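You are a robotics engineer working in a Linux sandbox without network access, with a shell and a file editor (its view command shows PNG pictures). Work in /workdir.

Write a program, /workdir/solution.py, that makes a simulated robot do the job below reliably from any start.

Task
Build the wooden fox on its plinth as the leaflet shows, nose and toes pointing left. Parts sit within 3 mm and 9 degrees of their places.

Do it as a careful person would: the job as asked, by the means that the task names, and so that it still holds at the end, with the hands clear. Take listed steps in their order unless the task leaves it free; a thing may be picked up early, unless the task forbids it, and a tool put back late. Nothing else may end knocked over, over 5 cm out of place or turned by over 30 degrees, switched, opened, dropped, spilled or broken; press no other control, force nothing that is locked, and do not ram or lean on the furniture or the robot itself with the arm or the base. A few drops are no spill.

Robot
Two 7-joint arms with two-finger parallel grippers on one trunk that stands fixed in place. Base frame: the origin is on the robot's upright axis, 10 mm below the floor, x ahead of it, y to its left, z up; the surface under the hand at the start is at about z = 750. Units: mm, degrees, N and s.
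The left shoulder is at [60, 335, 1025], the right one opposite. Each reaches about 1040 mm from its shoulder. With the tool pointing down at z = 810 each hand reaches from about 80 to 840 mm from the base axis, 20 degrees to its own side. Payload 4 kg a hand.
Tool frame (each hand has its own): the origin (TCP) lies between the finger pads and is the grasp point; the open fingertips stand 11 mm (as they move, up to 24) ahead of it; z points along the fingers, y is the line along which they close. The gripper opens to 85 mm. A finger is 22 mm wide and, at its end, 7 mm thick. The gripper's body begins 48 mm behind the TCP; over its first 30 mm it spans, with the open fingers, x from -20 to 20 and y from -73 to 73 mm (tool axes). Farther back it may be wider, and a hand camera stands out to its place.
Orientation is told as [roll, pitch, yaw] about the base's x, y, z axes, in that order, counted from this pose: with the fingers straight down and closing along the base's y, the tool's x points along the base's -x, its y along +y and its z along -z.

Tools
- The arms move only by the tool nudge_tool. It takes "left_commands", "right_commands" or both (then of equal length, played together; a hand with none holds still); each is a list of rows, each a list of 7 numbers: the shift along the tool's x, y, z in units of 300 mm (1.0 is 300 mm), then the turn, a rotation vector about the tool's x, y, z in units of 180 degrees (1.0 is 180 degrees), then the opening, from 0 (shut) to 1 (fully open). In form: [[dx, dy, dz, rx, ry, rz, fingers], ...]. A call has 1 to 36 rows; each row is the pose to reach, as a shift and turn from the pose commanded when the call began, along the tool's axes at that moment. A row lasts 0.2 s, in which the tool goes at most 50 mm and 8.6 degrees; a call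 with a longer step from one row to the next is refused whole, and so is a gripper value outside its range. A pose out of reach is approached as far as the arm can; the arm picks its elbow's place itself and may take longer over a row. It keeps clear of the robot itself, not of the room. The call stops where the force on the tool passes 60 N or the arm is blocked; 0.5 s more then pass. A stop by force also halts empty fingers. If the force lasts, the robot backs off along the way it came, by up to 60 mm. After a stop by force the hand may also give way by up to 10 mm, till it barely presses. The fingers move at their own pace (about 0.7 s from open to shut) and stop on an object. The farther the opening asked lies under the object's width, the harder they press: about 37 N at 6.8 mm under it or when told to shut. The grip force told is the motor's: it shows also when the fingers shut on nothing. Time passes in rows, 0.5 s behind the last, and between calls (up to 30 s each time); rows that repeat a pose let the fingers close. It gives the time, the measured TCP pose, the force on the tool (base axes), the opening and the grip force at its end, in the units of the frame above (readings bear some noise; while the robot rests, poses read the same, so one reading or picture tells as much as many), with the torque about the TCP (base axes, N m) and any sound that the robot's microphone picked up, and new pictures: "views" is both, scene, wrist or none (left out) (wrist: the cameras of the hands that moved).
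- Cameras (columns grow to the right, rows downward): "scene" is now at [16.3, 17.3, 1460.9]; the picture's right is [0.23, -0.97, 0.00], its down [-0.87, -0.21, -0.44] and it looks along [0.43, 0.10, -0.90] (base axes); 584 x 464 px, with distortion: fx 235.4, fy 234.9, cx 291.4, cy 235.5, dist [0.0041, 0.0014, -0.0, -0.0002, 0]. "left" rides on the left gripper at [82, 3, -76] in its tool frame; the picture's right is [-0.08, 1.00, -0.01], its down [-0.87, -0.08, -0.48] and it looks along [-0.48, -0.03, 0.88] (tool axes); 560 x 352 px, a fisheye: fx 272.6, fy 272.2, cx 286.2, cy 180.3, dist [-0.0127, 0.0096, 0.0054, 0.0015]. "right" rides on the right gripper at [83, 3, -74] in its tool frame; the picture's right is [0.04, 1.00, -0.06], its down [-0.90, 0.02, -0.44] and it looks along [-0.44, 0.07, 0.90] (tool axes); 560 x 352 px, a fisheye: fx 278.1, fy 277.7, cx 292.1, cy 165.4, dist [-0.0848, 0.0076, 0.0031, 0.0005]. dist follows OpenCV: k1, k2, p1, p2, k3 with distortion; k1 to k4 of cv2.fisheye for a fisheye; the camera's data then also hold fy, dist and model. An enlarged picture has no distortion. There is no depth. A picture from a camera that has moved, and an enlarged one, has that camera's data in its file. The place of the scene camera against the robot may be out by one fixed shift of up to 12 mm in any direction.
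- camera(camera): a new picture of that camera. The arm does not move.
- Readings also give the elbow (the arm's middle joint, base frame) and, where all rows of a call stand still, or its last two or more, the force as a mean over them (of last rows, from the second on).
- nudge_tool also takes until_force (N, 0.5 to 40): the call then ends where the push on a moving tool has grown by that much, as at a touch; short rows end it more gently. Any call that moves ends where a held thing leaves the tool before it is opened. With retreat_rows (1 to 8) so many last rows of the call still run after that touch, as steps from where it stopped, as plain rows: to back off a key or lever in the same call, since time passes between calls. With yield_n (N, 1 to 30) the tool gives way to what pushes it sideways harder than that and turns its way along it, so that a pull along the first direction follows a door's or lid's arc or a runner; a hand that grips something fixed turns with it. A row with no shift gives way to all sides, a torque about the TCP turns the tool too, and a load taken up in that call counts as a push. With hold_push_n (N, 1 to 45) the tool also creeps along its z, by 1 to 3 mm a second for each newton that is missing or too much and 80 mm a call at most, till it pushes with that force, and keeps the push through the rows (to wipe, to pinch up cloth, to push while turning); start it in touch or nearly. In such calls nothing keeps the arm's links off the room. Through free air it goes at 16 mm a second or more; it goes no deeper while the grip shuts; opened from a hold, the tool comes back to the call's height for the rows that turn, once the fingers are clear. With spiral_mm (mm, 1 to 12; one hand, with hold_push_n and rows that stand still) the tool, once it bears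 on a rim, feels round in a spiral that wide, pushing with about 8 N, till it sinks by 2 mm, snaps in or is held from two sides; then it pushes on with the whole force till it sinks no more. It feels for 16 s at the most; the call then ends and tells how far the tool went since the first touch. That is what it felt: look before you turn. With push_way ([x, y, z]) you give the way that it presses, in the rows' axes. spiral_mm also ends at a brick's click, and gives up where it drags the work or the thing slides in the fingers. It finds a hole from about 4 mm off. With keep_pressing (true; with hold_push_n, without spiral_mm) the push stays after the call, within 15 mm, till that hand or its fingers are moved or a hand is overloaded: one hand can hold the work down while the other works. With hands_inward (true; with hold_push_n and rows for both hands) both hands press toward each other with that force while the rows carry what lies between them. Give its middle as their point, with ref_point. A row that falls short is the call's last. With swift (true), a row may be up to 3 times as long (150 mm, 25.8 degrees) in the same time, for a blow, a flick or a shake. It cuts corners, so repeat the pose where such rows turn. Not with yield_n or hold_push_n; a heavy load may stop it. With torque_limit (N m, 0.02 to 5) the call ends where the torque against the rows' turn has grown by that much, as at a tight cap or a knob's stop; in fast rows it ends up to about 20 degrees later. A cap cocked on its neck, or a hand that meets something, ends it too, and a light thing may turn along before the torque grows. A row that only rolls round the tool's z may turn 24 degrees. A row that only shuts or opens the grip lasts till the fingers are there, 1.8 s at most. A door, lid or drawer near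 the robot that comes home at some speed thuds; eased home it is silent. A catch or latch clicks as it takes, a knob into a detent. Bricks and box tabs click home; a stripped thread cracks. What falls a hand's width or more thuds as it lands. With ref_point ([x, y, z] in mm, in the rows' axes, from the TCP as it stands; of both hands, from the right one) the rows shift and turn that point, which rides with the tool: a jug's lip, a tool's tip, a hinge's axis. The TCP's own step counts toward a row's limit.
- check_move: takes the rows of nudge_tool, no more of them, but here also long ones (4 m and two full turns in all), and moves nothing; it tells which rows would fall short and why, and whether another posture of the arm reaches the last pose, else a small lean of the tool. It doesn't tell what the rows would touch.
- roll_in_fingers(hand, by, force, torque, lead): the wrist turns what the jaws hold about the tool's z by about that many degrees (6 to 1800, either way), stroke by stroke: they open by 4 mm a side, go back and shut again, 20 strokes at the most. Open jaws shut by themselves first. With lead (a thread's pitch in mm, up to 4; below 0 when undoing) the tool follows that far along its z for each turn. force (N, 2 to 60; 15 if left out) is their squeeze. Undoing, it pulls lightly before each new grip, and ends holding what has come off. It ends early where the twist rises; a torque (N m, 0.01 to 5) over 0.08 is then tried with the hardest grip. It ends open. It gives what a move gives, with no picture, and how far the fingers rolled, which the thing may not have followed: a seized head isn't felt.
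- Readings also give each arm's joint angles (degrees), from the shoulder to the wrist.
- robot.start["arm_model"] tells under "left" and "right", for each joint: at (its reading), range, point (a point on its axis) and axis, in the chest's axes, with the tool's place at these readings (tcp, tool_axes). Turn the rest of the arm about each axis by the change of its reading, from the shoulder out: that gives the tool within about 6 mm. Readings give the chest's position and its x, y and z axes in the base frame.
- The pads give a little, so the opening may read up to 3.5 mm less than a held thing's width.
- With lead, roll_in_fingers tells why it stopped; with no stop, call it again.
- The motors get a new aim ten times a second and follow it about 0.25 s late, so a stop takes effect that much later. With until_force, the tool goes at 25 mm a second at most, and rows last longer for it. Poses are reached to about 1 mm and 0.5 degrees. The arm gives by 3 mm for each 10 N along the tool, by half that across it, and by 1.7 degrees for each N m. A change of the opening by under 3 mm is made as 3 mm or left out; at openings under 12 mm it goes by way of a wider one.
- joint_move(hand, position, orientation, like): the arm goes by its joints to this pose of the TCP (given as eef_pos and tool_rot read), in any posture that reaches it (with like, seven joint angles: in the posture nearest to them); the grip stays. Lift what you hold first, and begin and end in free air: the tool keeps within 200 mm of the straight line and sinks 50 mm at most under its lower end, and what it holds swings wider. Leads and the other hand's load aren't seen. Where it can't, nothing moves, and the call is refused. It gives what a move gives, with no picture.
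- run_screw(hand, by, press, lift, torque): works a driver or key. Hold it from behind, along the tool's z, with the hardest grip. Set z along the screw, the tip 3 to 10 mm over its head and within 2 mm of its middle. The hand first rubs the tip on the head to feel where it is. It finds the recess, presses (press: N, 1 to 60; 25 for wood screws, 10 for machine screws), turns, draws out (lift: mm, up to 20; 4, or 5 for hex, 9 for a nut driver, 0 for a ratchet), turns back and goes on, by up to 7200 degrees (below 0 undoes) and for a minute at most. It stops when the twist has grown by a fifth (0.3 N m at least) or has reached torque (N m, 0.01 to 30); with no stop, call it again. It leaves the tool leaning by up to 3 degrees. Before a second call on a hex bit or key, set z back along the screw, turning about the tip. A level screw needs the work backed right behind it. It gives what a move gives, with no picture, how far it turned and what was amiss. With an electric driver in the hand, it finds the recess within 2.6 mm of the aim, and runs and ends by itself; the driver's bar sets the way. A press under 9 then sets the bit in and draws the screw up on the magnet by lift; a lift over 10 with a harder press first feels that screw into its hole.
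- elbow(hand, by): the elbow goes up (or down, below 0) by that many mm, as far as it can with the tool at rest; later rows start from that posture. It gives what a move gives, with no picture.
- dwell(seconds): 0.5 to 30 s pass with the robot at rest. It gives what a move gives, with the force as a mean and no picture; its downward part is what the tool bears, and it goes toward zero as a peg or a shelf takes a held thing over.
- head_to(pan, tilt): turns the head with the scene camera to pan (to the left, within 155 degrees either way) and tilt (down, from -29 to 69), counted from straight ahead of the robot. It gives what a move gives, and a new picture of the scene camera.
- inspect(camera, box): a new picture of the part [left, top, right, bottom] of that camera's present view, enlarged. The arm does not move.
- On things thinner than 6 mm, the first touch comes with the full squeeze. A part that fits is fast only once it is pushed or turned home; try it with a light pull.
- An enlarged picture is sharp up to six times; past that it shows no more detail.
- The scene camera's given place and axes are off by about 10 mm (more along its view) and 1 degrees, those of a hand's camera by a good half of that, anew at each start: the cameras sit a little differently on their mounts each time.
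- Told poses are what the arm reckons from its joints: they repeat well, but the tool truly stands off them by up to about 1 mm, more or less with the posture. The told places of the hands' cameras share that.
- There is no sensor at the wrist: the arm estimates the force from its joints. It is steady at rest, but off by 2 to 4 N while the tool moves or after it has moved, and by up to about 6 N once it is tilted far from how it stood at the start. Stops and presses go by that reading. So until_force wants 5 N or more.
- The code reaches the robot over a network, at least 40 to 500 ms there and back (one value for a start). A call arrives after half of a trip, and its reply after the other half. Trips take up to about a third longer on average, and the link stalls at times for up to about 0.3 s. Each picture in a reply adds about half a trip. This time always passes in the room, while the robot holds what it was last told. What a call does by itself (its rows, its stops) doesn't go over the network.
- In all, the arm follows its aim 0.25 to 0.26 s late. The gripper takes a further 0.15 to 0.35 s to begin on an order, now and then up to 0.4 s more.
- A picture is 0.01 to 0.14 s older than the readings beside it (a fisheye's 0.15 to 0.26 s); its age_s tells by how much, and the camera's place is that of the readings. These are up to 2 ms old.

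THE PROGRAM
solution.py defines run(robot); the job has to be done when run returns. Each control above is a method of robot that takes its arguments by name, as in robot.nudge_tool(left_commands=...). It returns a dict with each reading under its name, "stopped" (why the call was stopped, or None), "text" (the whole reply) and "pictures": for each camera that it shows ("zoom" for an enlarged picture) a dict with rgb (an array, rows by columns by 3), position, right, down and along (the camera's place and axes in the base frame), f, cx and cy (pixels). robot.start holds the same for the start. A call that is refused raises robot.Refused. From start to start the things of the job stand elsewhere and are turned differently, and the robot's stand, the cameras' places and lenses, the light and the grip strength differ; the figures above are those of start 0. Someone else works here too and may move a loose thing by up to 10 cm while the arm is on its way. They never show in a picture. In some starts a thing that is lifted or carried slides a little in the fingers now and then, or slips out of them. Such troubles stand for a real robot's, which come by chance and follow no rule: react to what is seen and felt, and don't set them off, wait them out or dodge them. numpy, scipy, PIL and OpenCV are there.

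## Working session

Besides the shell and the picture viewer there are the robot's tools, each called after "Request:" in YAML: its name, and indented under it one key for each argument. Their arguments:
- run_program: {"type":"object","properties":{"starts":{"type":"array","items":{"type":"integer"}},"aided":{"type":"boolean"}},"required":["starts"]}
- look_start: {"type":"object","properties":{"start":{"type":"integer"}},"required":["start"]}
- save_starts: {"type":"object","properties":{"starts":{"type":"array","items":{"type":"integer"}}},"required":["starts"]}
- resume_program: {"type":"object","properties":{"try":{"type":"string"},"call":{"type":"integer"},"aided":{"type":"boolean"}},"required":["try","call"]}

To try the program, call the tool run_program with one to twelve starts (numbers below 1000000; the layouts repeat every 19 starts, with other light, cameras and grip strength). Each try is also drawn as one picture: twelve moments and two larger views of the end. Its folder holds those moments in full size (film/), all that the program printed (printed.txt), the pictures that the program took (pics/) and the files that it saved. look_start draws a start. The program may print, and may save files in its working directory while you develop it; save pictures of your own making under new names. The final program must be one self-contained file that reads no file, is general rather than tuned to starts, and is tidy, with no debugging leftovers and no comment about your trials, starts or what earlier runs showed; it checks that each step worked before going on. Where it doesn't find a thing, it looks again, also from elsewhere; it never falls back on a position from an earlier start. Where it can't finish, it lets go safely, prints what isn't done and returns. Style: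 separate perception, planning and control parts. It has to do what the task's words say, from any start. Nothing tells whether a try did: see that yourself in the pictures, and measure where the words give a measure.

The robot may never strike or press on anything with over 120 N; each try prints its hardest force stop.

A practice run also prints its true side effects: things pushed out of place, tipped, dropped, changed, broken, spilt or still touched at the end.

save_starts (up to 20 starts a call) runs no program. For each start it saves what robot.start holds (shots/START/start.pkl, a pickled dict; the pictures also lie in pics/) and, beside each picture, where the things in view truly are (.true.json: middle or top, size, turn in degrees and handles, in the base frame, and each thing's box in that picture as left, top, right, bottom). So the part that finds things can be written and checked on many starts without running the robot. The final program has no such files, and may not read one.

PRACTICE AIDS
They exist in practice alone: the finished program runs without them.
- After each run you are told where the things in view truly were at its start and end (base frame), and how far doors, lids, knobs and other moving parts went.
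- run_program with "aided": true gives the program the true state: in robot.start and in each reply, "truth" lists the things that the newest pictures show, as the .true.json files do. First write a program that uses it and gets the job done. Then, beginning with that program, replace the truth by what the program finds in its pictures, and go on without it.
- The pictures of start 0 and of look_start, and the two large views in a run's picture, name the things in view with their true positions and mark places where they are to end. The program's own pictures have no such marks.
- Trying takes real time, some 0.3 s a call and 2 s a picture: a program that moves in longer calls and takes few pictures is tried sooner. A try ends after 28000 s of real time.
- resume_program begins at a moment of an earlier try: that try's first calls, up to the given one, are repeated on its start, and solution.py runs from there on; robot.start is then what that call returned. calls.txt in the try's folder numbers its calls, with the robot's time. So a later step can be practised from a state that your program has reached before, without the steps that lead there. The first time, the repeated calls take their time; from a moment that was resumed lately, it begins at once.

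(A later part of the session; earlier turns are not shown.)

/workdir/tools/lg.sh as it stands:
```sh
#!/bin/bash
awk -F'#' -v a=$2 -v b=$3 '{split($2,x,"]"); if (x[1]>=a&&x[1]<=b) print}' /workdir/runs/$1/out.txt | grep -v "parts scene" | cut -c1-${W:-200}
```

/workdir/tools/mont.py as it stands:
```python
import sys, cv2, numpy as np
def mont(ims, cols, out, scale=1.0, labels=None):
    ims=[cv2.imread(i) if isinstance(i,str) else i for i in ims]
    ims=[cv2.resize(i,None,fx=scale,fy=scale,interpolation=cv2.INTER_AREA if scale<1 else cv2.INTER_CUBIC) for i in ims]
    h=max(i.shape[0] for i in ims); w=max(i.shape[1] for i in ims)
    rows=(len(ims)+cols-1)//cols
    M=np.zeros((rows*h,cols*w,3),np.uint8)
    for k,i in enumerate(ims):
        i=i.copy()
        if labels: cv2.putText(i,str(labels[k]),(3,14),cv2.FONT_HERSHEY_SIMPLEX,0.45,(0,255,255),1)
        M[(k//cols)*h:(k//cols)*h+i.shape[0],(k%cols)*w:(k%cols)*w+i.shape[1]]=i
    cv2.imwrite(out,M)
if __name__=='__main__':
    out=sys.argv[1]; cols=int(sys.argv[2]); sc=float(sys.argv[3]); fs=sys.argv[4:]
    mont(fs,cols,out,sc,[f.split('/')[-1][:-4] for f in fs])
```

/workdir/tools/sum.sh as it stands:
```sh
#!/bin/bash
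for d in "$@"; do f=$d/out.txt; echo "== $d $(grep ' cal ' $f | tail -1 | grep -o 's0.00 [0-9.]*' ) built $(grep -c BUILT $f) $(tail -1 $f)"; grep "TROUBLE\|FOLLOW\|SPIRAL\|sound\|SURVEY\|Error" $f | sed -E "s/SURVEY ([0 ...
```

Request:
run_program:
  starts: [0,1,7,11]

```text
start 0: the program ran to its end; ended at 423 s after 195 calls; force stops 0; side effects: none; picture: runs/015_start0/film.png
truly, at the start (base frame, mm): black paw middle [346.0, -57.0, 773.0], turned 174.0 degrees; black paw middle [355.0, 143.0, 773.0], turned 83.0 degrees; black paw middle [468.0, -150.0, 773.0], turned -28.0 degrees; black paw middle [322.0, -102.0, 773.0], turned 135.0 degrees; foreleg block middle [385.0, 366.0, 775.0], turned 68.0 degrees; foreleg block middle [334.0, 295.0, 775.0], turned -75.0 degrees; thigh block middle [566.0, -254.0, 775.0], turned -23.0 degrees; thigh block middle [320.0, 36.0, 775.0], turned 94.0 degrees; chest block middle [507.0, 398.0, 773.0], turned -150.0 degrees; haunch block middle [627.0, 67.0, 773.0], turned -56.0 degrees; back block middle [597.0, 313.0, 767.0], turned -125.0 degrees; neck block middle [542.0, -209.0, 773.0], turned -120.0 degrees; fox head middle [427.0, -297.0, 775.0], turned 155.0 degrees; fox ear middle [512.0, 276.0, 773.0], turned 79.0 degrees; fox ear middle [469.0, -348.0, 773.0], turned 110.0 degrees; tail block middle [411.0, 104.0, 780.0], turned -78.0 degrees
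truly, at the end (base frame, mm): black paw middle [531.0, 49.0, 791.0], turned -91.0 degrees; black paw middle [497.0, -25.0, 791.0], turned -91.0 degrees; black paw middle [530.0, -25.0, 791.0], turned -91.0 degrees; black paw middle [498.0, 49.0, 791.0], turned -91.0 degrees; foreleg block middle [531.0, 44.0, 816.0], turned -91.0 degrees; foreleg block middle [498.0, 45.0, 816.0], turned -91.0 degrees; thigh block middle [497.0, -27.0, 816.0], turned -91.0 degrees; thigh block middle [530.0, -28.0, 816.0], turned -91.0 degrees; chest block middle [507.0, 399.0, 773.0], turned -150.0 degrees; haunch block middle [627.0, 67.0, 773.0], turned -56.0 degrees; back block middle [597.0, 313.0, 767.0], turned -125.0 degrees; neck block middle [542.0, -209.0, 773.0], turned -120.0 degrees; fox head middle [427.0, -297.0, 775.0], turned 155.0 degrees; fox ear middle [512.0, 276.0, 773.0], turned 79.0 degrees; fox ear middle [469.0, -348.0, 773.0], turned 110.0 degrees; tail block middle [411.0, 104.0, 780.0], turned -78.0 degrees
built 8 t 422.7 wall 377

start 1: the program ran to its end; ended at 663 s after 377 calls; force stops 0; side effects: none; picture: runs/015_start1/film.png
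truly, at the start (base frame, mm): black paw middle [600.0, -28.0, 765.0], turned -52.0 degrees; black paw middle [663.0, 293.0, 765.0], turned -131.0 degrees; black paw middle [475.0, 180.0, 765.0], turned -162.0 degrees; black paw middle [490.0, 18.0, 765.0], turned 136.0 degrees; foreleg block middle [615.0, 383.0, 767.0], turned 27.0 degrees; foreleg block middle [441.0, 255.0, 767.0], turned -119.0 degrees; thigh block middle [669.0, -231.0, 767.0], turned -117.0 degrees; thigh block middle [466.0, -323.0, 758.0], turned -61.0 degrees; chest block middle [500.0, 493.0, 761.0], turned -84.0 degrees; haunch block middle [557.0, -188.0, 765.0], turned 90.0 degrees; back block middle [754.0, 341.0, 759.0], turned 123.0 degrees; neck block middle [644.0, 235.0, 765.0], turned 105.0 degrees; fox head middle [744.0, 234.0, 767.0], turned -35.0 degrees; fox ear middle [680.0, 335.0, 765.0], turned 74.0 degrees; fox ear middle [772.0, -221.0, 765.0], turned 49.0 degrees; tail block middle [691.0, -107.0, 772.0], turned -99.0 degrees
truly, at the end (base frame, mm): black paw middle [676.0, 146.0, 783.0], turned -87.0 degrees; black paw middle [643.0, 145.0, 783.0], turned -88.0 degrees; black paw middle [679.0, 71.0, 783.0], turned -87.0 degrees; black paw middle [646.0, 70.0, 783.0], turned -87.0 degrees; foreleg block middle [643.0, 140.0, 807.0], turned 93.0 degrees; foreleg block middle [677.0, 141.0, 807.0], turned 92.0 degrees; thigh block middle [679.0, 69.0, 807.0], turned -88.0 degrees; thigh block middle [646.0, 67.0, 807.0], turned -87.0 degrees; chest block middle [660.0, 135.0, 831.0], turned -88.0 degrees; haunch block middle [663.0, 71.0, 831.0], turned -87.0 degrees; back block middle [661.0, 101.0, 848.0], turned 92.0 degrees; neck block middle [660.0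, 152.0, 854.0], turned -88.0 degrees; fox head middle [659.0, 167.0, 878.0], turned -87.0 degrees; fox ear middle [672.0, 155.0, 902.0], turned 93.0 degrees; fox ear middle [648.0, 154.0, 902.0], turned 92.0 degrees; tail block middle [664.0, 51.0, 861.0], turned -87.0 degrees
built 17 t 663.1 wall 720

start 7: the program ran to its end; ended at 786 s after 397 calls; force stops 1, the hardest at 60 N; side effects: none; picture: runs/015_start7/film.png
truly, at the start (base frame, mm): black paw middle [378.0, -26.0, 769.0], turned 70.0 degrees; black paw middle [364.0, 192.0, 769.0], turned 7.0 degrees; black paw middle [479.0, -144.0, 769.0], turned 153.0 degrees; black paw middle [333.0, -102.0, 769.0], turned -91.0 degrees; foreleg block middle [475.0, 355.0, 771.0], turned 72.0 degrees; foreleg block middle [341.0, -160.0, 771.0], turned 52.0 degrees; thigh block middle [505.0, -366.0, 771.0], turned -110.0 degrees; thigh block middle [418.0, -132.0, 771.0], turned -121.0 degrees; chest block middle [632.0, -14.0, 769.0], turned -24.0 degrees; haunch block middle [515.0, 244.0, 769.0], turned 11.0 degrees; back block middle [646.0, 126.0, 763.0], turned 112.0 degrees; neck block middle [453.0, 116.0, 769.0], turned -57.0 degrees; fox head middle [653.0, -299.0, 771.0], turned -129.0 degrees; fox ear middle [304.0, 72.0, 753.0], turned -45.0 degrees; fox ear middle [419.0, -292.0, 769.0], turned 38.0 degrees; tail block middle [565.0, -217.0, 777.0], turned -114.0 degrees
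truly, at the end (base frame, mm): black paw middle [527.0, 1.0, 780.0], turned -142.0 degrees; black paw middle [364.0, 193.0, 769.0], turned 7.0 degrees; black paw middle [547.0, 21.0, 788.0], turned -93.0 degrees; black paw middle [334.0, -102.0, 769.0], turned -91.0 degrees; foreleg block middle [476.0, 355.0, 771.0], turned 72.0 degrees; foreleg block middle [342.0, -160.0, 771.0], turned 52.0 degrees; thigh block middle [505.0, -365.0, 771.0], turned -110.0 degrees; thigh block middle [419.0, -131.0, 771.0], turned -121.0 degrees; chest block middle [633.0, -14.0, 769.0], turned -24.0 degrees; haunch block middle [515.0, 245.0, 769.0], turned 11.0 degrees; back block middle [646.0, 126.0, 763.0], turned 112.0 degrees; neck block middle [454.0, 116.0, 769.0], turned -57.0 degrees; fox head middle [654.0, -298.0, 771.0], turned -129.0 degrees; fox ear middle [304.0, 72.0, 753.0], turned -45.0 degrees; fox ear middle [420.0, -291.0, 769.0], turned 38.0 degrees; tail block middle [566.0, -217.0, 777.0], turned -114.0 degrees
built 1 t 775.0 wall 1004

start 11: the program ran to its end; ended at 757 s after 418 calls; force stops 0; side effects: none; picture: runs/015_start11/film.png
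truly, at the start (base frame, mm): black paw middle [314.0, -90.0, 764.0], turned -86.0 degrees; black paw middle [292.0, 483.0, 746.0], turned 180.0 degrees; black paw middle [246.0, -170.0, 764.0], turned 8.0 degrees; black paw middle [266.0, -242.0, 764.0], turned 126.0 degrees; foreleg block middle [300.0, 427.0, 766.0], turned -120.0 degrees; foreleg block middle [309.0, 495.0, 757.0], turned 2.0 degrees; thigh block middle [510.0, -233.0, 766.0], turned 112.0 degrees; thigh block middle [284.0, 125.0, 766.0], turned 15.0 degrees; chest block middle [362.0, 319.0, 764.0], turned 51.0 degrees; haunch block middle [306.0, -168.0, 764.0], turned 75.0 degrees; back block middle [498.0, 311.0, 757.0], turned -41.0 degrees; neck block middle [234.0, 335.0, 764.0], turned 135.0 degrees; fox head middle [537.0, 190.0, 766.0], turned -6.0 degrees; fox ear middle [189.0, 168.0, 744.0], turned 95.0 degrees; fox ear middle [446.0, -246.0, 764.0], turned 153.0 degrees; tail block middle [455.0, -111.0, 772.0], turned 32.0 degrees
truly, at the end (base frame, mm): black paw middle [453.0, 132.0, 784.0], turned -91.0 degrees; black paw middle [292.0, 483.0, 746.0], turned 180.0 degrees; black paw middle [416.0, 132.0, 784.0], turned -91.0 degrees; black paw middle [452.0, 49.0, 784.0], turned -90.0 degrees; foreleg block middle [300.0, 427.0, 766.0], turned -120.0 degrees; foreleg block middle [309.0, 495.0, 757.0], turned 2.0 degrees; thigh block middle [510.0, -233.0, 766.0], turned 112.0 degrees; thigh block middle [284.0, 126.0, 766.0], turned 15.0 degrees; chest block middle [362.0, 320.0, 764.0], turned 51.0 degrees; haunch block middle [306.0, -168.0, 764.0], turned 75.0 degrees; back block middle [498.0, 311.0, 757.0], turned -41.0 degrees; neck block middle [234.0, 335.0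, 764.0], turned 135.0 degrees; fox head middle [537.0, 190.0, 766.0], turned -6.0 degrees; fox ear middle [189.0, 168.0, 744.0], turned 95.0 degrees; fox ear middle [446.0, -246.0, 764.0], turned 153.0 degrees; tail block middle [455.0, -110.0, 772.0], turned 32.0 degrees
built 3 t 757.0 wall 735
```

```bash
cd /workdir; N=9 tools/sum.sh runs/015*; tools/lg.sh 015_start0 186 200 | head -12
```

```text
== runs/015_start0 s0.00 0.9231 built 8 [423 377 #195] END
[75 91 #49] SURVEY 19
[124 114 #61]  SPIRAL [ 0.2 0. -5.2] [-0.3, -1.2, -0.3] time: 123.9
[401 351 #194] TROUBLE there is no way to take the chest
[401 353 #194] TROUBLE there is no way to take the chest
[401 355 #194] TROUBLE there is no way to take the chest
[401 357 #194] TROUBLE there is no way to take the chest
[401 359 #194] TROUBLE there is no way to take the chest
[401 360 #194] TROUBLE there is no way to take the chest
[401 362 #194] TROUBLE there is no way to take the chest
== runs/015_start1 s0.00 0.9238 built 17 [663 720 #377] END
[60 47 #35]  FOLLOW right None [1.26 0.8 4.67] [661.5 101.2 822.2] [ 42 75 46 21 -45 86 -111] [0.5, -1.4, 2.6] 
[61 48 #36]  FOLLOW right None [-1.24 -1.1 -4.23] [659. 99.3 813.3] [ 43 75 46 22 -45 86 -110] [0.8, -2.0, 0.2] 
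[69 80 #49] SURVEY 17
[168 164 #110] SURVEY 13
[348 332 #198]  SPIRAL [-0.1 2. -8.6] [-3.4, -4.9, 9.4] time: 347.5
[352 338 #201]  FOLLOW right None [-1.3 1.25 -7.04] [678.8 59.7 868.6] [ 24 70 -28 22 18 85 59] [0.6, -0.9, 1.2] 
[388 369 #220]  FOLLOW left None [-1.94 -0.42 -0.37] [506. 446.1 848. ] [ 14 40 45 101 -34 54 -50] [0.7, 1.7, -2.5] 
[487 527 #268]  SPIRAL [-2.5 -0.7 -5.2] [4.0, 2.2, 6.2] time: 487.2
[491 534 #271]  FOLLOW left None [-1.45 0.56 -5.6 ] [657.8 100.6 900.4] [ 32 54 28 51 -22 79 -101] [0.1, 0.5, -1.2] 
== runs/015_start11 s0.00 1.0338 built 3 [757 735 #418] END
[77 86 #49] SURVEY 16
[224 193 #109]  SPIRAL [-3. -3.7 -0.1] [-0.5, -1.0, 2.3] time: 224.5
[241 213 #116]  SPIRAL [-1. 0.1 -6.2] [0.2, -0.8, 1.1] time: 240.8
[256 233 #124]  SPIRAL [-0.3 -1. -6.3] [0.9, 0.5, 2.3] time: 255.8
[258 237 #126] TROUBLE the paw does not go home
[322 297 #161] TROUBLE the paw does not go home
[375 357 #192] TROUBLE the paw does not go home
[428 415 #223] TROUBLE the paw does not go home
[485 492 #267] SURVEY 14
== runs/015_start7 s0.00 0.9502 built 1 [775 1004 #397] END
[69 80 #49] SURVEY 17
[139 137 #76]  SPIRAL [-3.4 -2.9 -5.7] [3.8, 2.2, 1.5] time: 139.2
[152 153 #84]  SPIRAL [-0.9 -0.4 -6.2] [1.3, -0.6, 1.4] time: 152.3
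[165 173 #92]  SPIRAL [-0.7 -2. -6.8] [1.7, -0.2, 0.6] time: 165.3
[167 177 #94] TROUBLE the paw does not go home
[200 209 #110]  SPIRAL [-0.7 -0.5 -6.3] [3.0, -0.6, 0.9] time: 199.7
[212 225 #118]  SPIRAL [-1. -0.2 -7. ] [3.1, 0.4, 0.9] time: 211.6
[223 243 #126]  SPIRAL [-0.5 -0.9 -5.8] [1.9, -0.2, 1.2] time: 223.1
[225 247 #128] TROUBLE the paw does not go home
[391 335 #187]  locate paw@[496.6 -29.9 776.8] yaw -90.4 tilt 0.3 m0.84 p0.96 s1.00 miss [ 0.08 0.25 0.12 0.01 -0.03 0.06]
[391 337 #188]  locate thigh@[495.5 -70.4 845. ] yaw -90.9 tilt 0.3 m0.75 p0.92 s1.00 miss [ 0.35 -0.27 0.18 -0.11 0.16 0.08]
[397 342 #190]  feel [0.34 0.35 4.35] F [-3.0, -1.4, 7.8] q [36 42 3 86 -2 52 56]
[397 344 #191]  locate thigh@[496.9 -29.4 799.1] yaw -90.9 tilt 0.2 m0.74 p0.92 s1.00 miss [-0.27 -0.12 -0.21 -0.08 0.13 0.01]
[400 348 #192]  fingers 22.6 22.4 0.1 F [-1.5, -0.1, 0.1]
[401 350 #194]  locate thigh@[496.7 -29.2 799.4] yaw -91.0 tilt 0.1 m0.90 p0.99 s1.00 miss [-0.15 -0.17 0.34 -0.01 -0.25 -0.06]
[401 350 #194]  BUILT thigh [-0.19 0.4 0.32 0.11 -0.08 -0.12]
[401 350 #194] STEP chest (0, 0)
[401 351 #194]  plan None
[401 351 #194] TROUBLE there is no way to take the chest
[401 351 #194] STEP chest (0, 0)
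[401 353 #194]  plan None
```

```bash
cd /workdir && tools/lg.sh 015_start7 64 86 | head -24; tools/lg.sh 015_start11 97 117 | head -20;  python3 tools/mont.py tmp/a.png 6 0.55 $(ls runs/015_start7/o*.jpg | awk -F/ '$3>"o0065"&&$3<"o0085"') $(ls runs/015_start11/o*.jpg | awk -F/ '$3>"o0097"&&$3<"o0117"')
```

```text
[107 102 #64]  locate paw@[551.4 18.3 772.9] yaw -90.0 tilt 0.2 m0.88 p0.97 s1.00 miss [-0.13 0.28 -0.02 0.15 0.06 -0.1 ]
[107 102 #64]  BUILT paw [ 0.1 -0.04 -0.08 0.13 0.2 0.02]
[107 102 #64] STEP paw (0, -18)
[107 102 #64]  plan ('right', 'paw@[381.4 -20.5 753.8] yaw 71.0 tilt 0.1 m0.80 p0.91 s1.00', ([-1., 0., 34., 0., 0., 0.]), (15.2), 29, None)
[113 105 #66]  parts right paw@[379.9 -21.3 753.8] yaw 69.7 tilt 0.0 m0.85 p0.95 s1.00
[113 106 #66]  plan ('right', 'paw@[379.9 -21.3 753.8] yaw 69.7 tilt 0.0 m0.85 p0.95 s1.00', ([-1., 0., 34., 0., 0., 0.]), (15.2), 29, None)
[116 107 #68]  locate paw@[380.1 -21.3 753.9] yaw 69.8 tilt 0.0 m0.90 p0.97 s1.00 miss [ 0.08 -0.21 0.09 0.02 0.03 0.08]
[118 108 #69]  feel [ 0.23 -0.1 -0.23] F [2.4, -0.2, 0.5] q [ 80 52 59 107 -55 55 -105]
[120 109 #70]  fingers 0 15.2 20.7 F [2.5, -0.5, 0.8]
[125 114 #72]  locate plinth@[534.1 19. 753.6] yaw -90.0 tilt 0.3 m0.79 p0.99 s0.37 miss [-0.65 -0.21 -0.4 0.09 0.25 0.05]
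[125 115 #73]  locate paw@[517.3 -22.3 815.5] yaw -90.0 tilt 0.2 m0.71 p0.93 s1.00 miss [ 0.06 -0.08 -0.34 0.04 0.28 0.03]
[131 121 #75]  feel STOP [ 0.22 -0.05 9.07] F [1.2, 0.3, -0.3] q [35 49 -5 76 4 55 50]
[139 137 #76]  stopped: stopped in row 2 (right hand): it sank and bears again, or is held from two sides; the commanded pose is now the measured one
[139 137 #76]  SPIRAL [-3.4 -2.9 -5.7] [3.8, 2.2, 1.5] time: 139.2
[139 138 #77]  locate paw@[514.6 15.8 772.6] yaw -89.7 tilt 1.7 m0.67 p0.97 s0.90 miss [0.73 0.1 0.62 0.13 0.21 0.07]
[144 143 #80]  locate plinth@[532.2 17.6 754.1] yaw -89.5 tilt 0.2 m0.76 p0.99 s0.39 miss [ 0.73 -2.11 0.07 0.02 0.15 0.59]
[144 144 #81]  locate paw@[516.8 -21.5 814.7] yaw -90.3 tilt 0.4 m0.69 p0.93 s1.00 miss [-0.32 0.06 -0.34 0.04 0.19 -0. ]
[149 148 #83]  feel STOP [ 0.24 -0.48 8.18] F [1.8, 0.8, 0.5] q [34 50 -6 75 5 56 49]
[152 153 #84]  stopped: stopped in row 2 (right hand): it sank and bears again, or is held from two sides; the commanded pose is now the measured one
[152 153 #84]  SPIRAL [-0.9 -0.4 -6.2] [1.3, -0.6, 1.4] time: 152.3
[152 154 #85]  locate paw@[514.6 15.8 771.8] yaw -89.7 tilt 0.3 m0.66 p0.94 s0.90 miss [0.73 0.08 0.72 0.09 0.23 0.07]
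[197 165 #97] STEP paw (80, 18)
[197 165 #97]  plan ('right', 'paw@[262. -8.7 747. ] yaw -140.1 tilt 0.3 m0.00 p0.00 s0.00', ([ -5., 0., 36., 0., -10., 0.]), (16.5), 31, None)
[200 168 #99]  parts right paw@[261.8 -8.9 747. ] yaw -140.1 tilt 0.0 m0.84 p0.93 s1.00
[200 168 #99]  plan ('right', 'paw@[261.8 -8.9 747. ] yaw -140.1 tilt 0.0 m0.84 p0.93 s1.00', ([ -5., 0., 36., 0., -10., 0.]), (16.5), 31, None)
[203 170 #101]  locate paw@[261.7 -9. 747.2] yaw -140.1 tilt 0.1 m0.90 p0.98 s1.00 miss [0.06 0. 0.22 0.04 0.09 0.02]
[206 171 #102]  feel [ 0.18 -0.03 -0.42] F [0.2, 0.3, 1.6] q [ 66 40 17 109 -18 44 2]
[208 173 #103]  fingers 0 16.5 30.6 F [0.3, 0.5, 1.8]
[212 176 #105]  locate plinth@[435.3 127.8 747.7] yaw -90.1 tilt 0.1 m0.95 p1.00 s0.46 miss [ 0.04 -0.12 0.45 0.07 0.1 0.06]
[212 177 #106]  locate paw@[454.7 0.7 810.7] yaw -85.5 tilt 1.6 m0.55 p0.87 s0.87 miss [-0.04 0.75 0.29 0.71 -1.29 4.55]
[217 182 #108]  feel STOP [ 0.72 -0.26 10.34] F [0.0, -1.1, 2.6] q [52 51 10 74 -3 64 42]
[224 193 #109]  stopped: stopped in row 2 (right hand): it sank and bears again, or is held from two sides; the commanded pose is now the measured one
[224 193 #109]  SPIRAL [-3. -3.7 -0.1] [-0.5, -1.0, 2.3] time: 224.5
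[228 197 #112]  locate plinth@[434.3 125. 748.2] yaw -90.8 tilt 0.1 m0.89 p1.00 s0.40 miss [ 2.78 -1.1 0.92 0.09 0.12 -0.71]
[228 198 #113]  locate paw@[449.4 0.1 810.8] yaw -95.1 tilt 1.1 m0.64 p0.91 s1.00 miss [ 0.59 -0.94 -0.34 -0.44 0.97 -5.4 ]
[234 202 #115]  feel STOP [ 0.69 0.17 10.14] F [-0.4, -1.3, 0.5] q [52 50 9 74 0 63 45]
[241 213 #116]  stopped: stopped in row 2 (right hand): it sank and bears again, or is held from two sides; the commanded pose is now the measured one
[241 213 #116]  SPIRAL [-1. 0.1 -6.2] [0.2, -0.8, 1.1] time: 240.8
[241 215 #117]  locate paw@[451.5 41.7 769. ] yaw -91.6 tilt 1.7 m0.65 p0.89 s1.00 miss [ 0.57 0.31 0.34 -0.08 -1.73 0.1 ]
```

View /workdir/tmp/a.png

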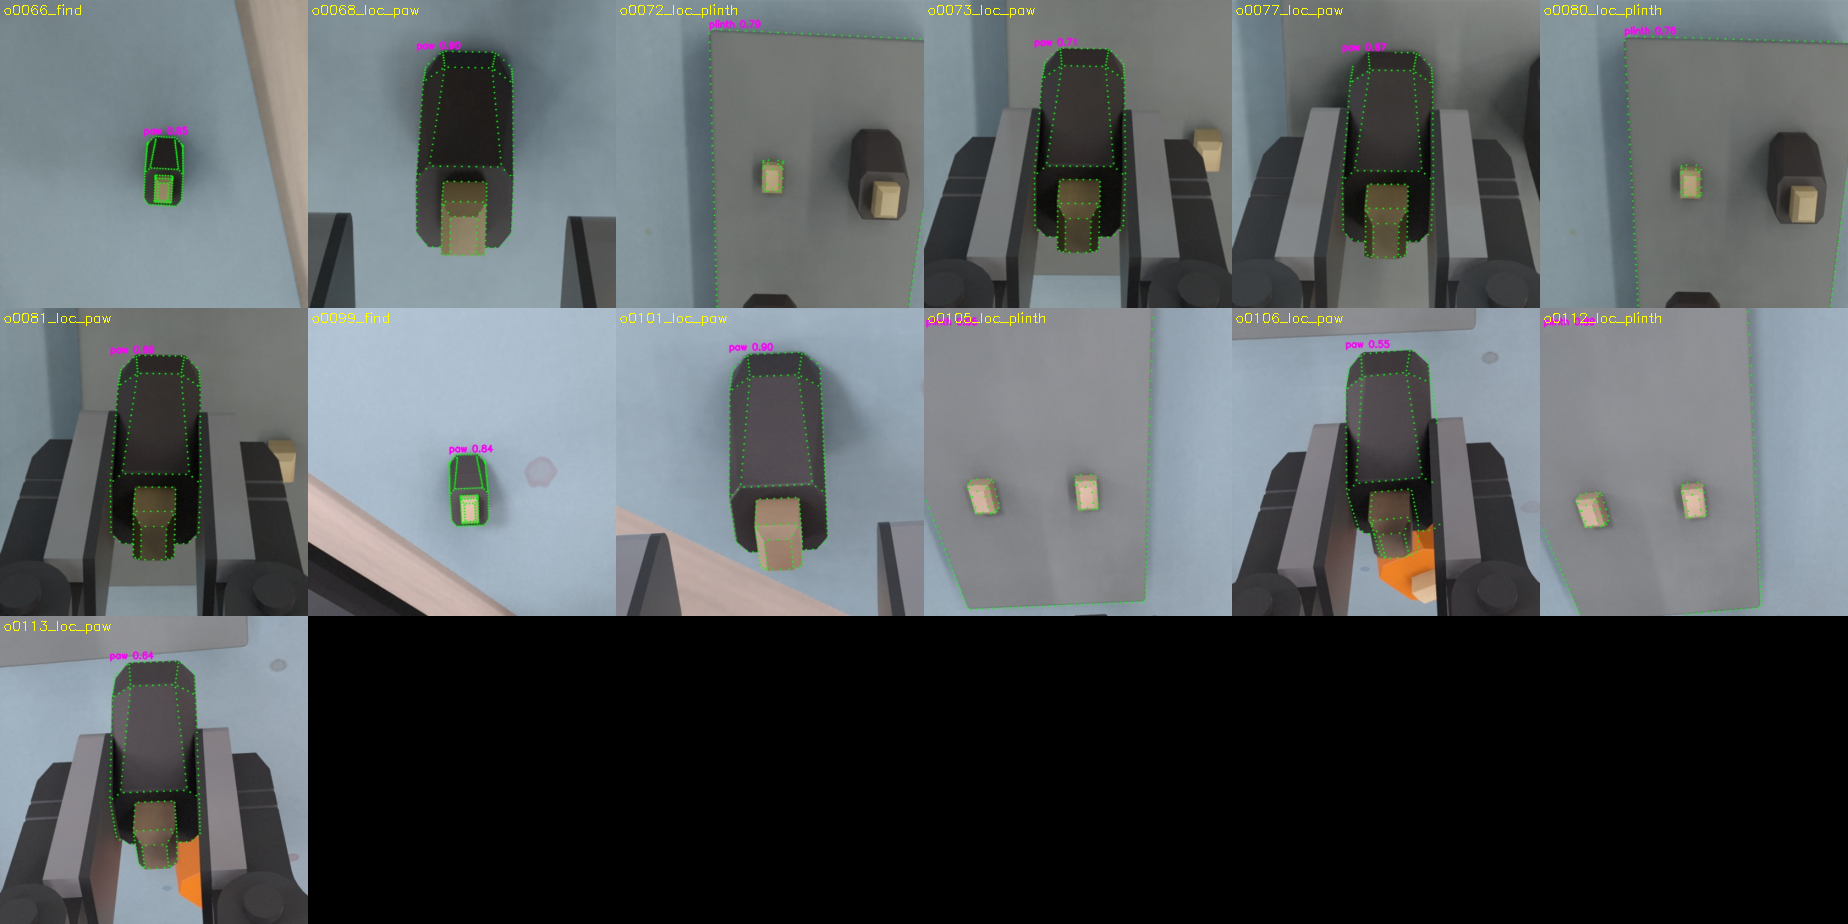

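```bash
cd /workdir && grep "parts scene" runs/015_start0/out.txt | head -10 | cut -d' ' -f6- | tr ';' '\n' | sed 's/^ *//; s/scene //' | sort | grep -v '^$' | awk '{k=substr($1,1,length($1)-3); if(k!=p)print; p=k}' | cut -c1-80; grep -n -B4 -A2 "60 N\|passed" runs/015_start7/out.txt | cut -c1-200 | head -12; tools/lg.sh 015_start11 267 420 | grep -v "parts right $\|parts left $" | cut -c1-160 | grep -v STEP | sed -n '1,3p;14,22p'; grep -n "parts.*@\[\(29\|30\|31\).\.. \(4[789]\)" runs/015_start11/out.txt | cut -c1-200 | head -5
```

```text
back@[594.2 304.9 744.2] yaw -125.8 tilt 1.2 m0.83 p0.91 s0.79
back@[595. 305.4 743. ] yaw -125.6 tilt 1.4 m0.88 p0.91 s0.92
back@[597.1 306.7 740.4] yaw -125.4 tilt 1.0 m0.89 p0.92 s1.00
chest@[515.2 396.7 736. ] yaw -150.0 tilt 0.6 m0.76 p0.93 s1.00
ear@[ 459.3 -344.5 755.2] yaw 107.7 tilt 2.6 m0.75 p0.78 s1.00
ear@[503.3 264.8 755.1] yaw 76.9 tilt 3.4 m0.71 p0.83 s0.89
foreleg@[331.5 285.3 752.5] yaw 104.3 tilt 1.4 m0.66 p0.75 s1.00
foreleg@[380.2 353.8 754.3] yaw -115.2 tilt 1.7 m0.61 p0.77 s1.00
haunch@[626.7 57.2 742.2] yaw -56.3 tilt 1.2 m0.86 p0.93 s0.63
haunch@[632.1 58.2 735.7] yaw -55.9 tilt 0.3 m0.88 p0.94 s1.00
head@[ 414. -294.4 740.7] yaw 155.1 tilt 0.6 m0.75 p0.89 s1.00
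neck@[ 536.1 -213.1 745.5] yaw -119.6 tilt 0.3 m0.73 p0.86 s1.00
paw@[ 315.8 -100.3 748.3] yaw 136.8 tilt 1.1 m0.67 p0.91 s1.00
paw@[337.5 -59. 750.9] yaw 173.9 tilt 0.9 m0.73 p0.90 s1.00
paw@[352.8 141.8 750.6] yaw 80.3 tilt 2.0 m0.66 p0.88 s1.00
paw@[461.3 55.6 771.2] yaw -49.2 tilt 115.1 m0.57 p0.88 s1.00
tail@[407.3 103.6 747.9] yaw -79.9 tilt 0.8 m0.72 p0.84 s1.00
thigh@[ 542.6 -246.6 785.8] yaw 156.1 tilt 139.2 m0.71 p0.73 s1.00
thigh@[319. 34.9 745.9] yaw 94.1 tilt 0.5 m0.77 p0.85 s1.00
tip@[ 523.9 -331.8 750.8] yaw -42.5 tilt 4.9 m0.67 p0.98 s1.00
400-[519 632 #282]  FOLLOW right None [ 0.94 -3.71 -3. ] [515.4 14.4 846.5] [ 29 48 -16 74 14 61 43] [3.3, 0.8, 0.3] 
401-[522 635 #285]  locate None miss None
402-[522 636 #286]  locate paw@[516.4 -20. 814.7] yaw -90.1 tilt 0.3 m0.64 p0.91 s1.00 miss [-0.29 -0.14 -0.22 -0.07 0.39 -0.1 ]
403-[527 641 #288]  feel STOP [-0.07 0.55 12.82] F [1.7, 0.8, 0.2] q [ 30 51 -15 73 14 58 41]
404:[536 663 #289]  stopped: stopped in row 2 (right hand): the force on the tool passed its limit at 60 N (the readings are from after the stop); the commanded pose is now the measured one
405-[536 663 #289]  SPIRAL [ 1.8 -1. -0.3] [2.0, 0.0, 0.5] time: 535.9
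406-left_eef_pos: [472.7, 334.0, 1080.2]
[485 492 #267] SURVEY 14 ['back', 'chest', 'ear', 'ear', 'foreleg', 'foreleg', 'haunch', 'head', 'neck', 'tail', 'thigh', 'thigh', 'tip', 'tip']
[507 497 #270]  FOLLOW right None [0.35 3.02 0.08] [ 447.7 -467. 971.4] [ 14 21 45 101 -15 64 -76] [-3.8, 7.3, 2.0] 
[509 498 #271]  FOLLOW right None [-0.15 3.52 0.08] [ 447.2 -466.5 971.4] [ 14 21 44 101 -15 64 -75] [-4.0, 14.5, 1.3] 
[566 553 #305]  FOLLOW right None [-2.06 5.05 0.88] [ 611.9 -465.4 972.2] [ 5 41 37 67 -23 78 -76] [-7.1, 13.0, 2.3] 
[566 553 #305] TROUBLE the right arm did not get through: it fell short
[568 573 #316] SURVEY 14 ['back', 'chest', 'ear', 'ear', 'foreleg', 'foreleg', 'haunch', 'head', 'neck', 'tail', 'thigh', 'thigh', 'tip', 'tip']
[586 575 #317]  FOLLOW right None [ 1.98 -1.14 -0.62] [ 283.5 -472.6 970.7] [ 11 -1 42 123 2 59 -93] [7.9, 12.6, -0.5] 
[589 577 #319]  FOLLOW right None [-3.05 2.02 -0.02] [ 444.3 -468. 971.3] [ 13 20 43 102 -14 62 -77] [-8.2, 13.2, 3.7] 
[593 579 #321]  FOLLOW right None [-1.66 5.05 1.78] [ 612.3 -465.4 973.1] [ 5 40 37 67 -23 78 -76] [-8.0, 11.3, 4.3] 
[593 579 #321] TROUBLE the right arm did not get through: it fell short
[595 600 #332] SURVEY 14 ['back', 'chest', 'ear', 'ear', 'foreleg', 'foreleg', 'haunch', 'head', 'neck', 'tail', 'thigh', 'thigh', 'tip', 'tip']
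[614 602 #333]  FOLLOW right None [ 2.48 -1.94 0.28] [ 284. -473.4 971.6] [ 10 -1 42 123 3 59 -94] [5.0, 11.7, 2.4] 
31:[77 76 #46]  parts scene chest@[359.5 314.6 747. ] yaw 51.1 tilt 0.1 m0.80 p0.92 s1.00; back@[499. 311.4 747.2] yaw -41.5 tilt 0.1 m0.89 p0.97 s0.71; neck@[232.8 337.1 747.3] yaw 134.6 tilt 0.2 m0.
33:[77 83 #48]  parts scene foreleg@[310.6 496.3 738.1] yaw -176.9 tilt 0.1 m0.69 p0.87 s1.00; foreleg@[301.6 428.3 747.2] yaw 59.5 tilt 0.2 m0.77 p0.87 s1.00
225:[485 485 #264]  parts scene chest@[359.6 314.7 747.1] yaw 51.1 tilt 0.2 m0.81 p0.92 s1.00; back@[499.1 311.5 747.2] yaw 138.5 tilt 0.1 m0.88 p0.98 s0.71; neck@[232.9 337.2 747.4] yaw 134.6 tilt 0.
227:[485 491 #266]  parts scene foreleg@[310.5 496.3 738.1] yaw 3.3 tilt 0.1 m0.70 p0.87 s1.00; foreleg@[301.7 428.4 747.2] yaw 59.5 tilt 0.2 m0.78 p0.87 s1.00
243:[514 512 #281]  parts scene chest@[359.6 314.7 747.1] yaw 51.1 tilt 0.1 m0.81 p0.92 s1.00; back@[499.1 311.5 747.2] yaw 138.5 tilt 0.1 m0.88 p0.98 s0.71; neck@[232.9 337.2 747.4] yaw 134.6 tilt 0.
```

```bash
cd /workdir && wc -l src/*.py && cat src/00_head.py src/10_poses.py src/11_solids.py
```

```text
   25 src/00_head.py
   64 src/10_poses.py
  184 src/11_solids.py
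  101 src/20_views.py
  216 src/21_fitting.py
  129 src/22_bench.py
  142 src/23_detect.py
   73 src/30_kinematics.py
  356 src/31_planner.py
  163 src/40_control.py
  296 src/50_job.py
 1749 total
"""Builds the wooden fox on its plinth.

The file has five parts: geometry (the kit and the hand as solids), perception (pictures
to poses), planning (grasps, free places and paths), control (calls to the robot) and the
job, which takes the leaflet's steps in order and checks each one.

Lengths are in mm, angles in degrees and poses are 4 x 4 matrices in the base frame.
"""
from dataclasses import dataclass
from functools import cached_property, lru_cache
from itertools import product

import cv2
import numpy as np
from numpy.linalg import inv, norm
from scipy.ndimage import maximum_filter1d
from scipy.optimize import least_squares
from scipy.spatial import ConvexHull
from scipy.spatial.distance import cdist
from scipy.spatial.transform import Rotation


class Trouble(Exception):
    """Something did not go as planned."""


# ======================================================================================
# Geometry
# ======================================================================================

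X, Y, Z = np.eye(3)
FINGERS_DOWN = np.diag([-1.0, 1.0, -1.0])


def pose(rotation=np.eye(3), position=(0, 0, 0)):
    matrix = np.eye(4)
    matrix[:3, :3] = rotation
    matrix[:3, 3] = position
    return matrix


def shift(offset):
    return pose(position=offset)


def unit(vectors):
    return vectors / np.maximum(norm(vectors, axis=-1, keepdims=True), 1e-12)


def turn(axis, degrees):
    return Rotation.from_rotvec(unit(axis) * degrees, degrees=True).as_matrix()


def angle_between(a, b):
    return np.degrees(np.arctan2(norm(np.cross(a, b)), a @ b))


def turn_between(a, b):
    """The smallest rotation that takes direction a to direction b."""
    axis = np.cross(a, b)
    return turn(axis if norm(axis) > 1e-9 else Y, angle_between(a, b))


def apply(matrix, points):
    return np.asarray(points) @ matrix[:3, :3].T + matrix[:3, 3]


def twist(six):
    """The pose given by a shift and a rotation vector."""
    return pose(Rotation.from_rotvec(six[3:], degrees=True).as_matrix(), six[:3])


def untwist(matrix):
    return np.r_[matrix[:3, 3], Rotation.from_matrix(matrix[:3, :3]).as_rotvec(degrees=True)]


def gap(a, b):
    """Distance and angle between two poses."""
    six = untwist(inv(a) @ b)
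    return norm(six[:3]), norm(six[3:])


def blend(a, b, share):
    return a @ twist(untwist(inv(a) @ b) * share)


def levelled(matrix):
    return pose(turn_between(matrix[:3, 2], Z) @ matrix[:3, :3], matrix[:3, 3])


ORANGE, WHITE, BLACK, WOOD, GREY, BLUE = range(6)


@dataclass
class Solid:
    """A convex body: its corners and its faces' planes, whose normals point outward."""
    corners: np.ndarray
    planes: np.ndarray

    @classmethod
    def around(cls, corners):
        corners = np.array(corners, float)
        return cls(corners, np.unique(ConvexHull(corners).equations.round(5), axis=0))

    def at(self, place):
        return Solid(apply(place, self.corners), self.planes @ inv(place))

    def grown(self, margin):
        return Solid(self.corners, self.planes - [0, 0, 0, margin])

    def distance(self, points):
        """How far the points lie outside at least; below 0 inside."""
        return (points @ self.planes[:, :3].T + self.planes[:, 3]).max(axis=-1)

    def hides(self, points, eye):
        near = points @ self.planes[:, :3].T + self.planes[:, 3] + 0.1
        change = self.planes[:, :3] @ eye + self.planes[:, 3] + 0.1 - near
        crossing = -near / np.where(change == 0, 1e-12, change)
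        enters = np.where(change < 0, crossing, 0).max(axis=1, initial=0)
        return enters < np.where(change >= 0, crossing, 1).min(axis=1, initial=1)


def block(xs, ys, zs):
    return [(x, y, z) for x in xs for y in ys for z in zs]


def ring(z, front, rear, half_width, cut, side_cut=None):
    """One side of a rectangular cross-section with cut corners."""
    narrow = half_width - (side_cut or cut)
    return [(front, narrow, z), (front + cut, half_width, z), (rear - cut, half_width, z), (rear, narrow, z)]


@dataclass
class Design:
    """A piece of the kit at its nominal size. The origin lies in the bottom face, amid the
    sockets; x points to the fox's tail and z up. Corners and tenons are mirrored in y."""
    corners: list
    tenons: tuple = ()
    paint: object = lambda normal: ORANGE
    reversible: bool = False


TENON = block((-5.04, 5.04), (-3.54, 3.54), (0, 6)) + block((-3.62, 3.62), (-2.12, 2.12), (8,))

KIT = {
    "paw": Design(
        ring(0, -18, 7.9, 8, 3.1) + ring(24, -7.9, 7.9, 8, 2.1) + [(-18, 4.2, 7), (-14.9, 8, 6.7)],
        [(0, 0)], lambda normal: BLACK),
    "foreleg": Design(
        ring(0, -8.4, 8.4, 8, 2.2) + ring(28, -11, 11, 8.5, 2) + block((-11, 11), (4.5,), (16.5,)),
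        [(0, 0)], reversible=True),
    "thigh": Design(
        ring(0, -9, 9, 8, 2.1) + ring(28, -17, 12.9, 8.5, 3) + [(-17.9, 4.5, 15.9)], [(0, 0)]),
    "chest": Design(
        ring(0, -17, 40.4, 26, 3) + ring(24, -24.9, 41.4, 24, 8.1) + block((-15, 27), (27,), (13,))
        + [(-29, 8, 13)], [(-10, 0), (24, 0)],
        lambda normal: WHITE if normal[0] < -0.5 or (normal[2] < 0 and normal[0] < 0.1) else ORANGE),
    "haunch": Design(
        ring(0, -36, 15, 26, 3.2) + ring(24, -37.5, 24, 24, 8) + block((-27.5, 16), (27,), (12.9,))
        + [(25.9, 10, 12.8)], [(-20, 0), (10, 0)]),
    "back": Design(
        ring(0, -33.9, 33.9, 22.9, 4) + ring(9.9, -33.9, 33.9, 21.9, 11.9, 8)
        + [(0, 9, 18), (-24, 0, 19), (24, 0, 19)], reversible=True),
    "neck": Design(
        ring(0, -15, 16, 17, 5) + ring(24, -20, 12, 16, 5) + block((-9, 3), (18,), (12,))
        + [(-21, 4, 12)], [(-4, 0)], lambda normal: ORANGE if normal[0] > 0.2 else WHITE),
    "head": Design(
        ring(0, -17, 14, 16, 6) + ring(28, -13, 11.1, 22, 3) + block((-8, 9), (26,), (9, 18.9))
        + [(18, 0, 14.8), (-46.3, 1, 6.1), (-46.3, 1, 10.5), (-43.4, 3.2, 4.7), (-43.4, 3.2, 10.5)],
        [(-1, 13)],
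        lambda normal: WHITE if normal[2] < (-0.03 if normal[0] > 0 else -0.3) else ORANGE),
    "ear": Design(
        ring(0, -8, 8, 8.5, 1.7) + ring(10.9, -8, 8, 8.5, 1.7, 4) + [(0, 0, 31.8)],
        paint=lambda normal: BLACK if normal[2] > 0.25 else ORANGE, reversible=True),
    "tail": Design(
        ring(0, -12.9, 14.1, 12, 4) + ring(40, -5, 25, 16, 6) + block((1, 12), (17,), (21.8,))
        + [(23, 5, 21.8)], [(10, 0)]),
    "tip": Design(
        ring(0, -14.9, 14.9, 15.9, 6) + [(-11, 5.2, 11.7), (-1.8, 15, 11.7), (7, 15, 11.7),
                                         (16, 5.2, 11.7), (12.1, 0, 39.3)], paint=lambda normal: WHITE),
}

PLINTH = Design(block((-47.9, 131.8), (39.9,), (0, 20)), [(0, 18), (80, 18)], lambda normal: GREY)


class Shape:
    """A design at the size of this kit, with points along its edges and over its faces."""

    def __init__(self, name, design, scale=1.0):
        self.name, self.scale, self.reversible = name, scale, design.reversible
        side = np.array(design.corners, float)
        body = np.unique(np.vstack([side, side * [1, -1, 1]]), axis=0) * scale
        self.height = body[:, 2].max()
        feet = sorted({(x * scale, s * y * scale, self.height) for x, y in design.tenons for s in (1, -1)})
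        self.solids = [Solid.around(body)] + [Solid.around(np.array(TENON) * scale + f) for f in feet]
        self.corners = np.vstack([solid.corners for solid in self.solids])
        paints = [design.paint] + [lambda normal: WOOD] * len(feet)
        hulls = [ConvexHull(solid.corners) for solid in self.solids]
        self.centre = self._centre_of_mass(hulls[0])
        self.radius = norm(self.corners - self.centre, axis=1).max()
        self._sample_edges(hulls, paints)
        self._sample_faces(hulls, paints)
        self.skin = np.vstack([self.corners, self.edge_points, self.face_points])
        self.rests = self._resting_turns()

    @staticmethod
    def _centre_of_mass(hull):
        inside = hull.points.mean(axis=0)
        triangles = hull.points[hull.simplices] - inside
        return inside + np.average(triangles.sum(axis=1) / 4, axis=0, weights=abs(np.linalg.det(triangles)))

    def _sample_edges(self, hulls, paints):
        self.spacing = np.clip(self.radius / 20, 1.0, 2.5)
        points, normals, colours = [], [], []
        for hull, paint in zip(hulls, paints):
            for face, corner in np.argwhere(hull.neighbors > np.arange(len(hull.neighbors))[:, None]):
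                pair = hull.equations[[face, hull.neighbors[face, corner]], :3]
                a, b = hull.points[np.delete(hull.simplices[face], corner)]
                count = int(norm(b - a) / self.spacing) if angle_between(*pair) > 2 else 0
                points += [a + (b - a) * (k + 0.5) / count for k in range(count)]
                normals += [pair] * count
                colours += [[paint(pair[0]), paint(pair[1])]] * count
        self.edge_points, self.edge_normals, self.edge_paints = map(np.array, (points, normals, colours))

    def _sample_faces(self, hulls, paints, count=720):
        triangles = np.vstack([hull.points[hull.simplices] for hull in hulls])
        normals = np.vstack([hull.equations[:, :3] for hull in hulls])
        colours = np.array([paint(n) for hull, paint in zip(hulls, paints) for n in hull.equations[:, :3]])
        areas = norm(np.cross(triangles[:, 1] - triangles[:, 0], triangles[:, 2] - triangles[:, 0]), axis=1) / 2
        chance = np.random.default_rng(0)
        faces = chance.choice(len(areas), 8 * count, p=areas / areas.sum())
        points = np.einsum("ij,ijk->ik", chance.dirichlet((1, 1, 1), len(faces)), triangles[faces])
        # Farthest-point order: every leading part of the list covers the surface evenly.
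        chosen, nearest = [], np.full(len(points), np.inf)
        for _ in range(count):
            chosen.append(nearest.argmax())
            nearest = np.minimum(nearest, ((points - points[chosen[-1]]) ** 2).sum(axis=1))
        self.face_points = points[chosen]
        self.face_normals, self.face_paints = normals[faces[chosen]], colours[faces[chosen]]
        self.area = areas.sum()

    def _resting_turns(self):
        """One rotation for each face on which the piece can rest, the upright one first."""
        hull = Solid.around(self.corners)
        downs = [-Z]
        for normal, depth in zip(hull.planes[:, :3], hull.planes @ np.r_[self.centre, 1]):
            stable = hull.distance(self.centre - depth * normal) < 1e-3
            if stable and min(angle_between(normal, down) for down in downs) > 8:
                downs.append(normal)
        return [turn_between(down, -Z) for down in downs]


def fingertip(width):
    """How far the fingertips stand ahead of the TCP at this opening."""
    return np.interp(width, (0, 15, 25, 40, 55, 70, 85), (23.5, 23.8, 23.6, 22, 19.4, 15.7, 10.4))


@lru_cache(maxsize=None)
def hand_solids(width):
    """The hand in the tool frame: pads, finger backs, links, palm, camera and wrist."""
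    tip, half = fingertip(width), width / 2
    pad = (block((-11, 11), (half, half + 7), (tip - 40, tip - 4))
           + block((-9.7, 9.7), (half, half + 7), (tip - 1.3,)) + block((-7, 7), (half, half + 7), (tip,)))
    back = (block((-8, 8), (half + 5, half + 13), (tip - 40, tip - 10))
            + block((-8, 8), (half + 5, half + 11), (tip - 5,)))
    link = (block((-13, 13), (half, half + 15), (tip - 38,))
            + block((-20, 20), (half / 2, half + 32), (tip - 54,)) + block((-20, 20), (0, 73), (-50, -80)))
    fingers = [np.array(piece) * [1, side, 1] for piece in (pad, back, link) for side in (1, -1)]
    palm = block((-40, 40), (-50, 50), (-150, -78)) + block((-57,), (-27, 27), (-122, -68))
    camera = block((40, 108), (-25, 25), (-115, -58))
    wrist = block((-50, 50), (-50, 50), (-360, -140)) + block((80,), (-48, 48), (-190, -135))
    return [Solid.around(corners) for corners in fingers + [palm, camera, wrist]]
```

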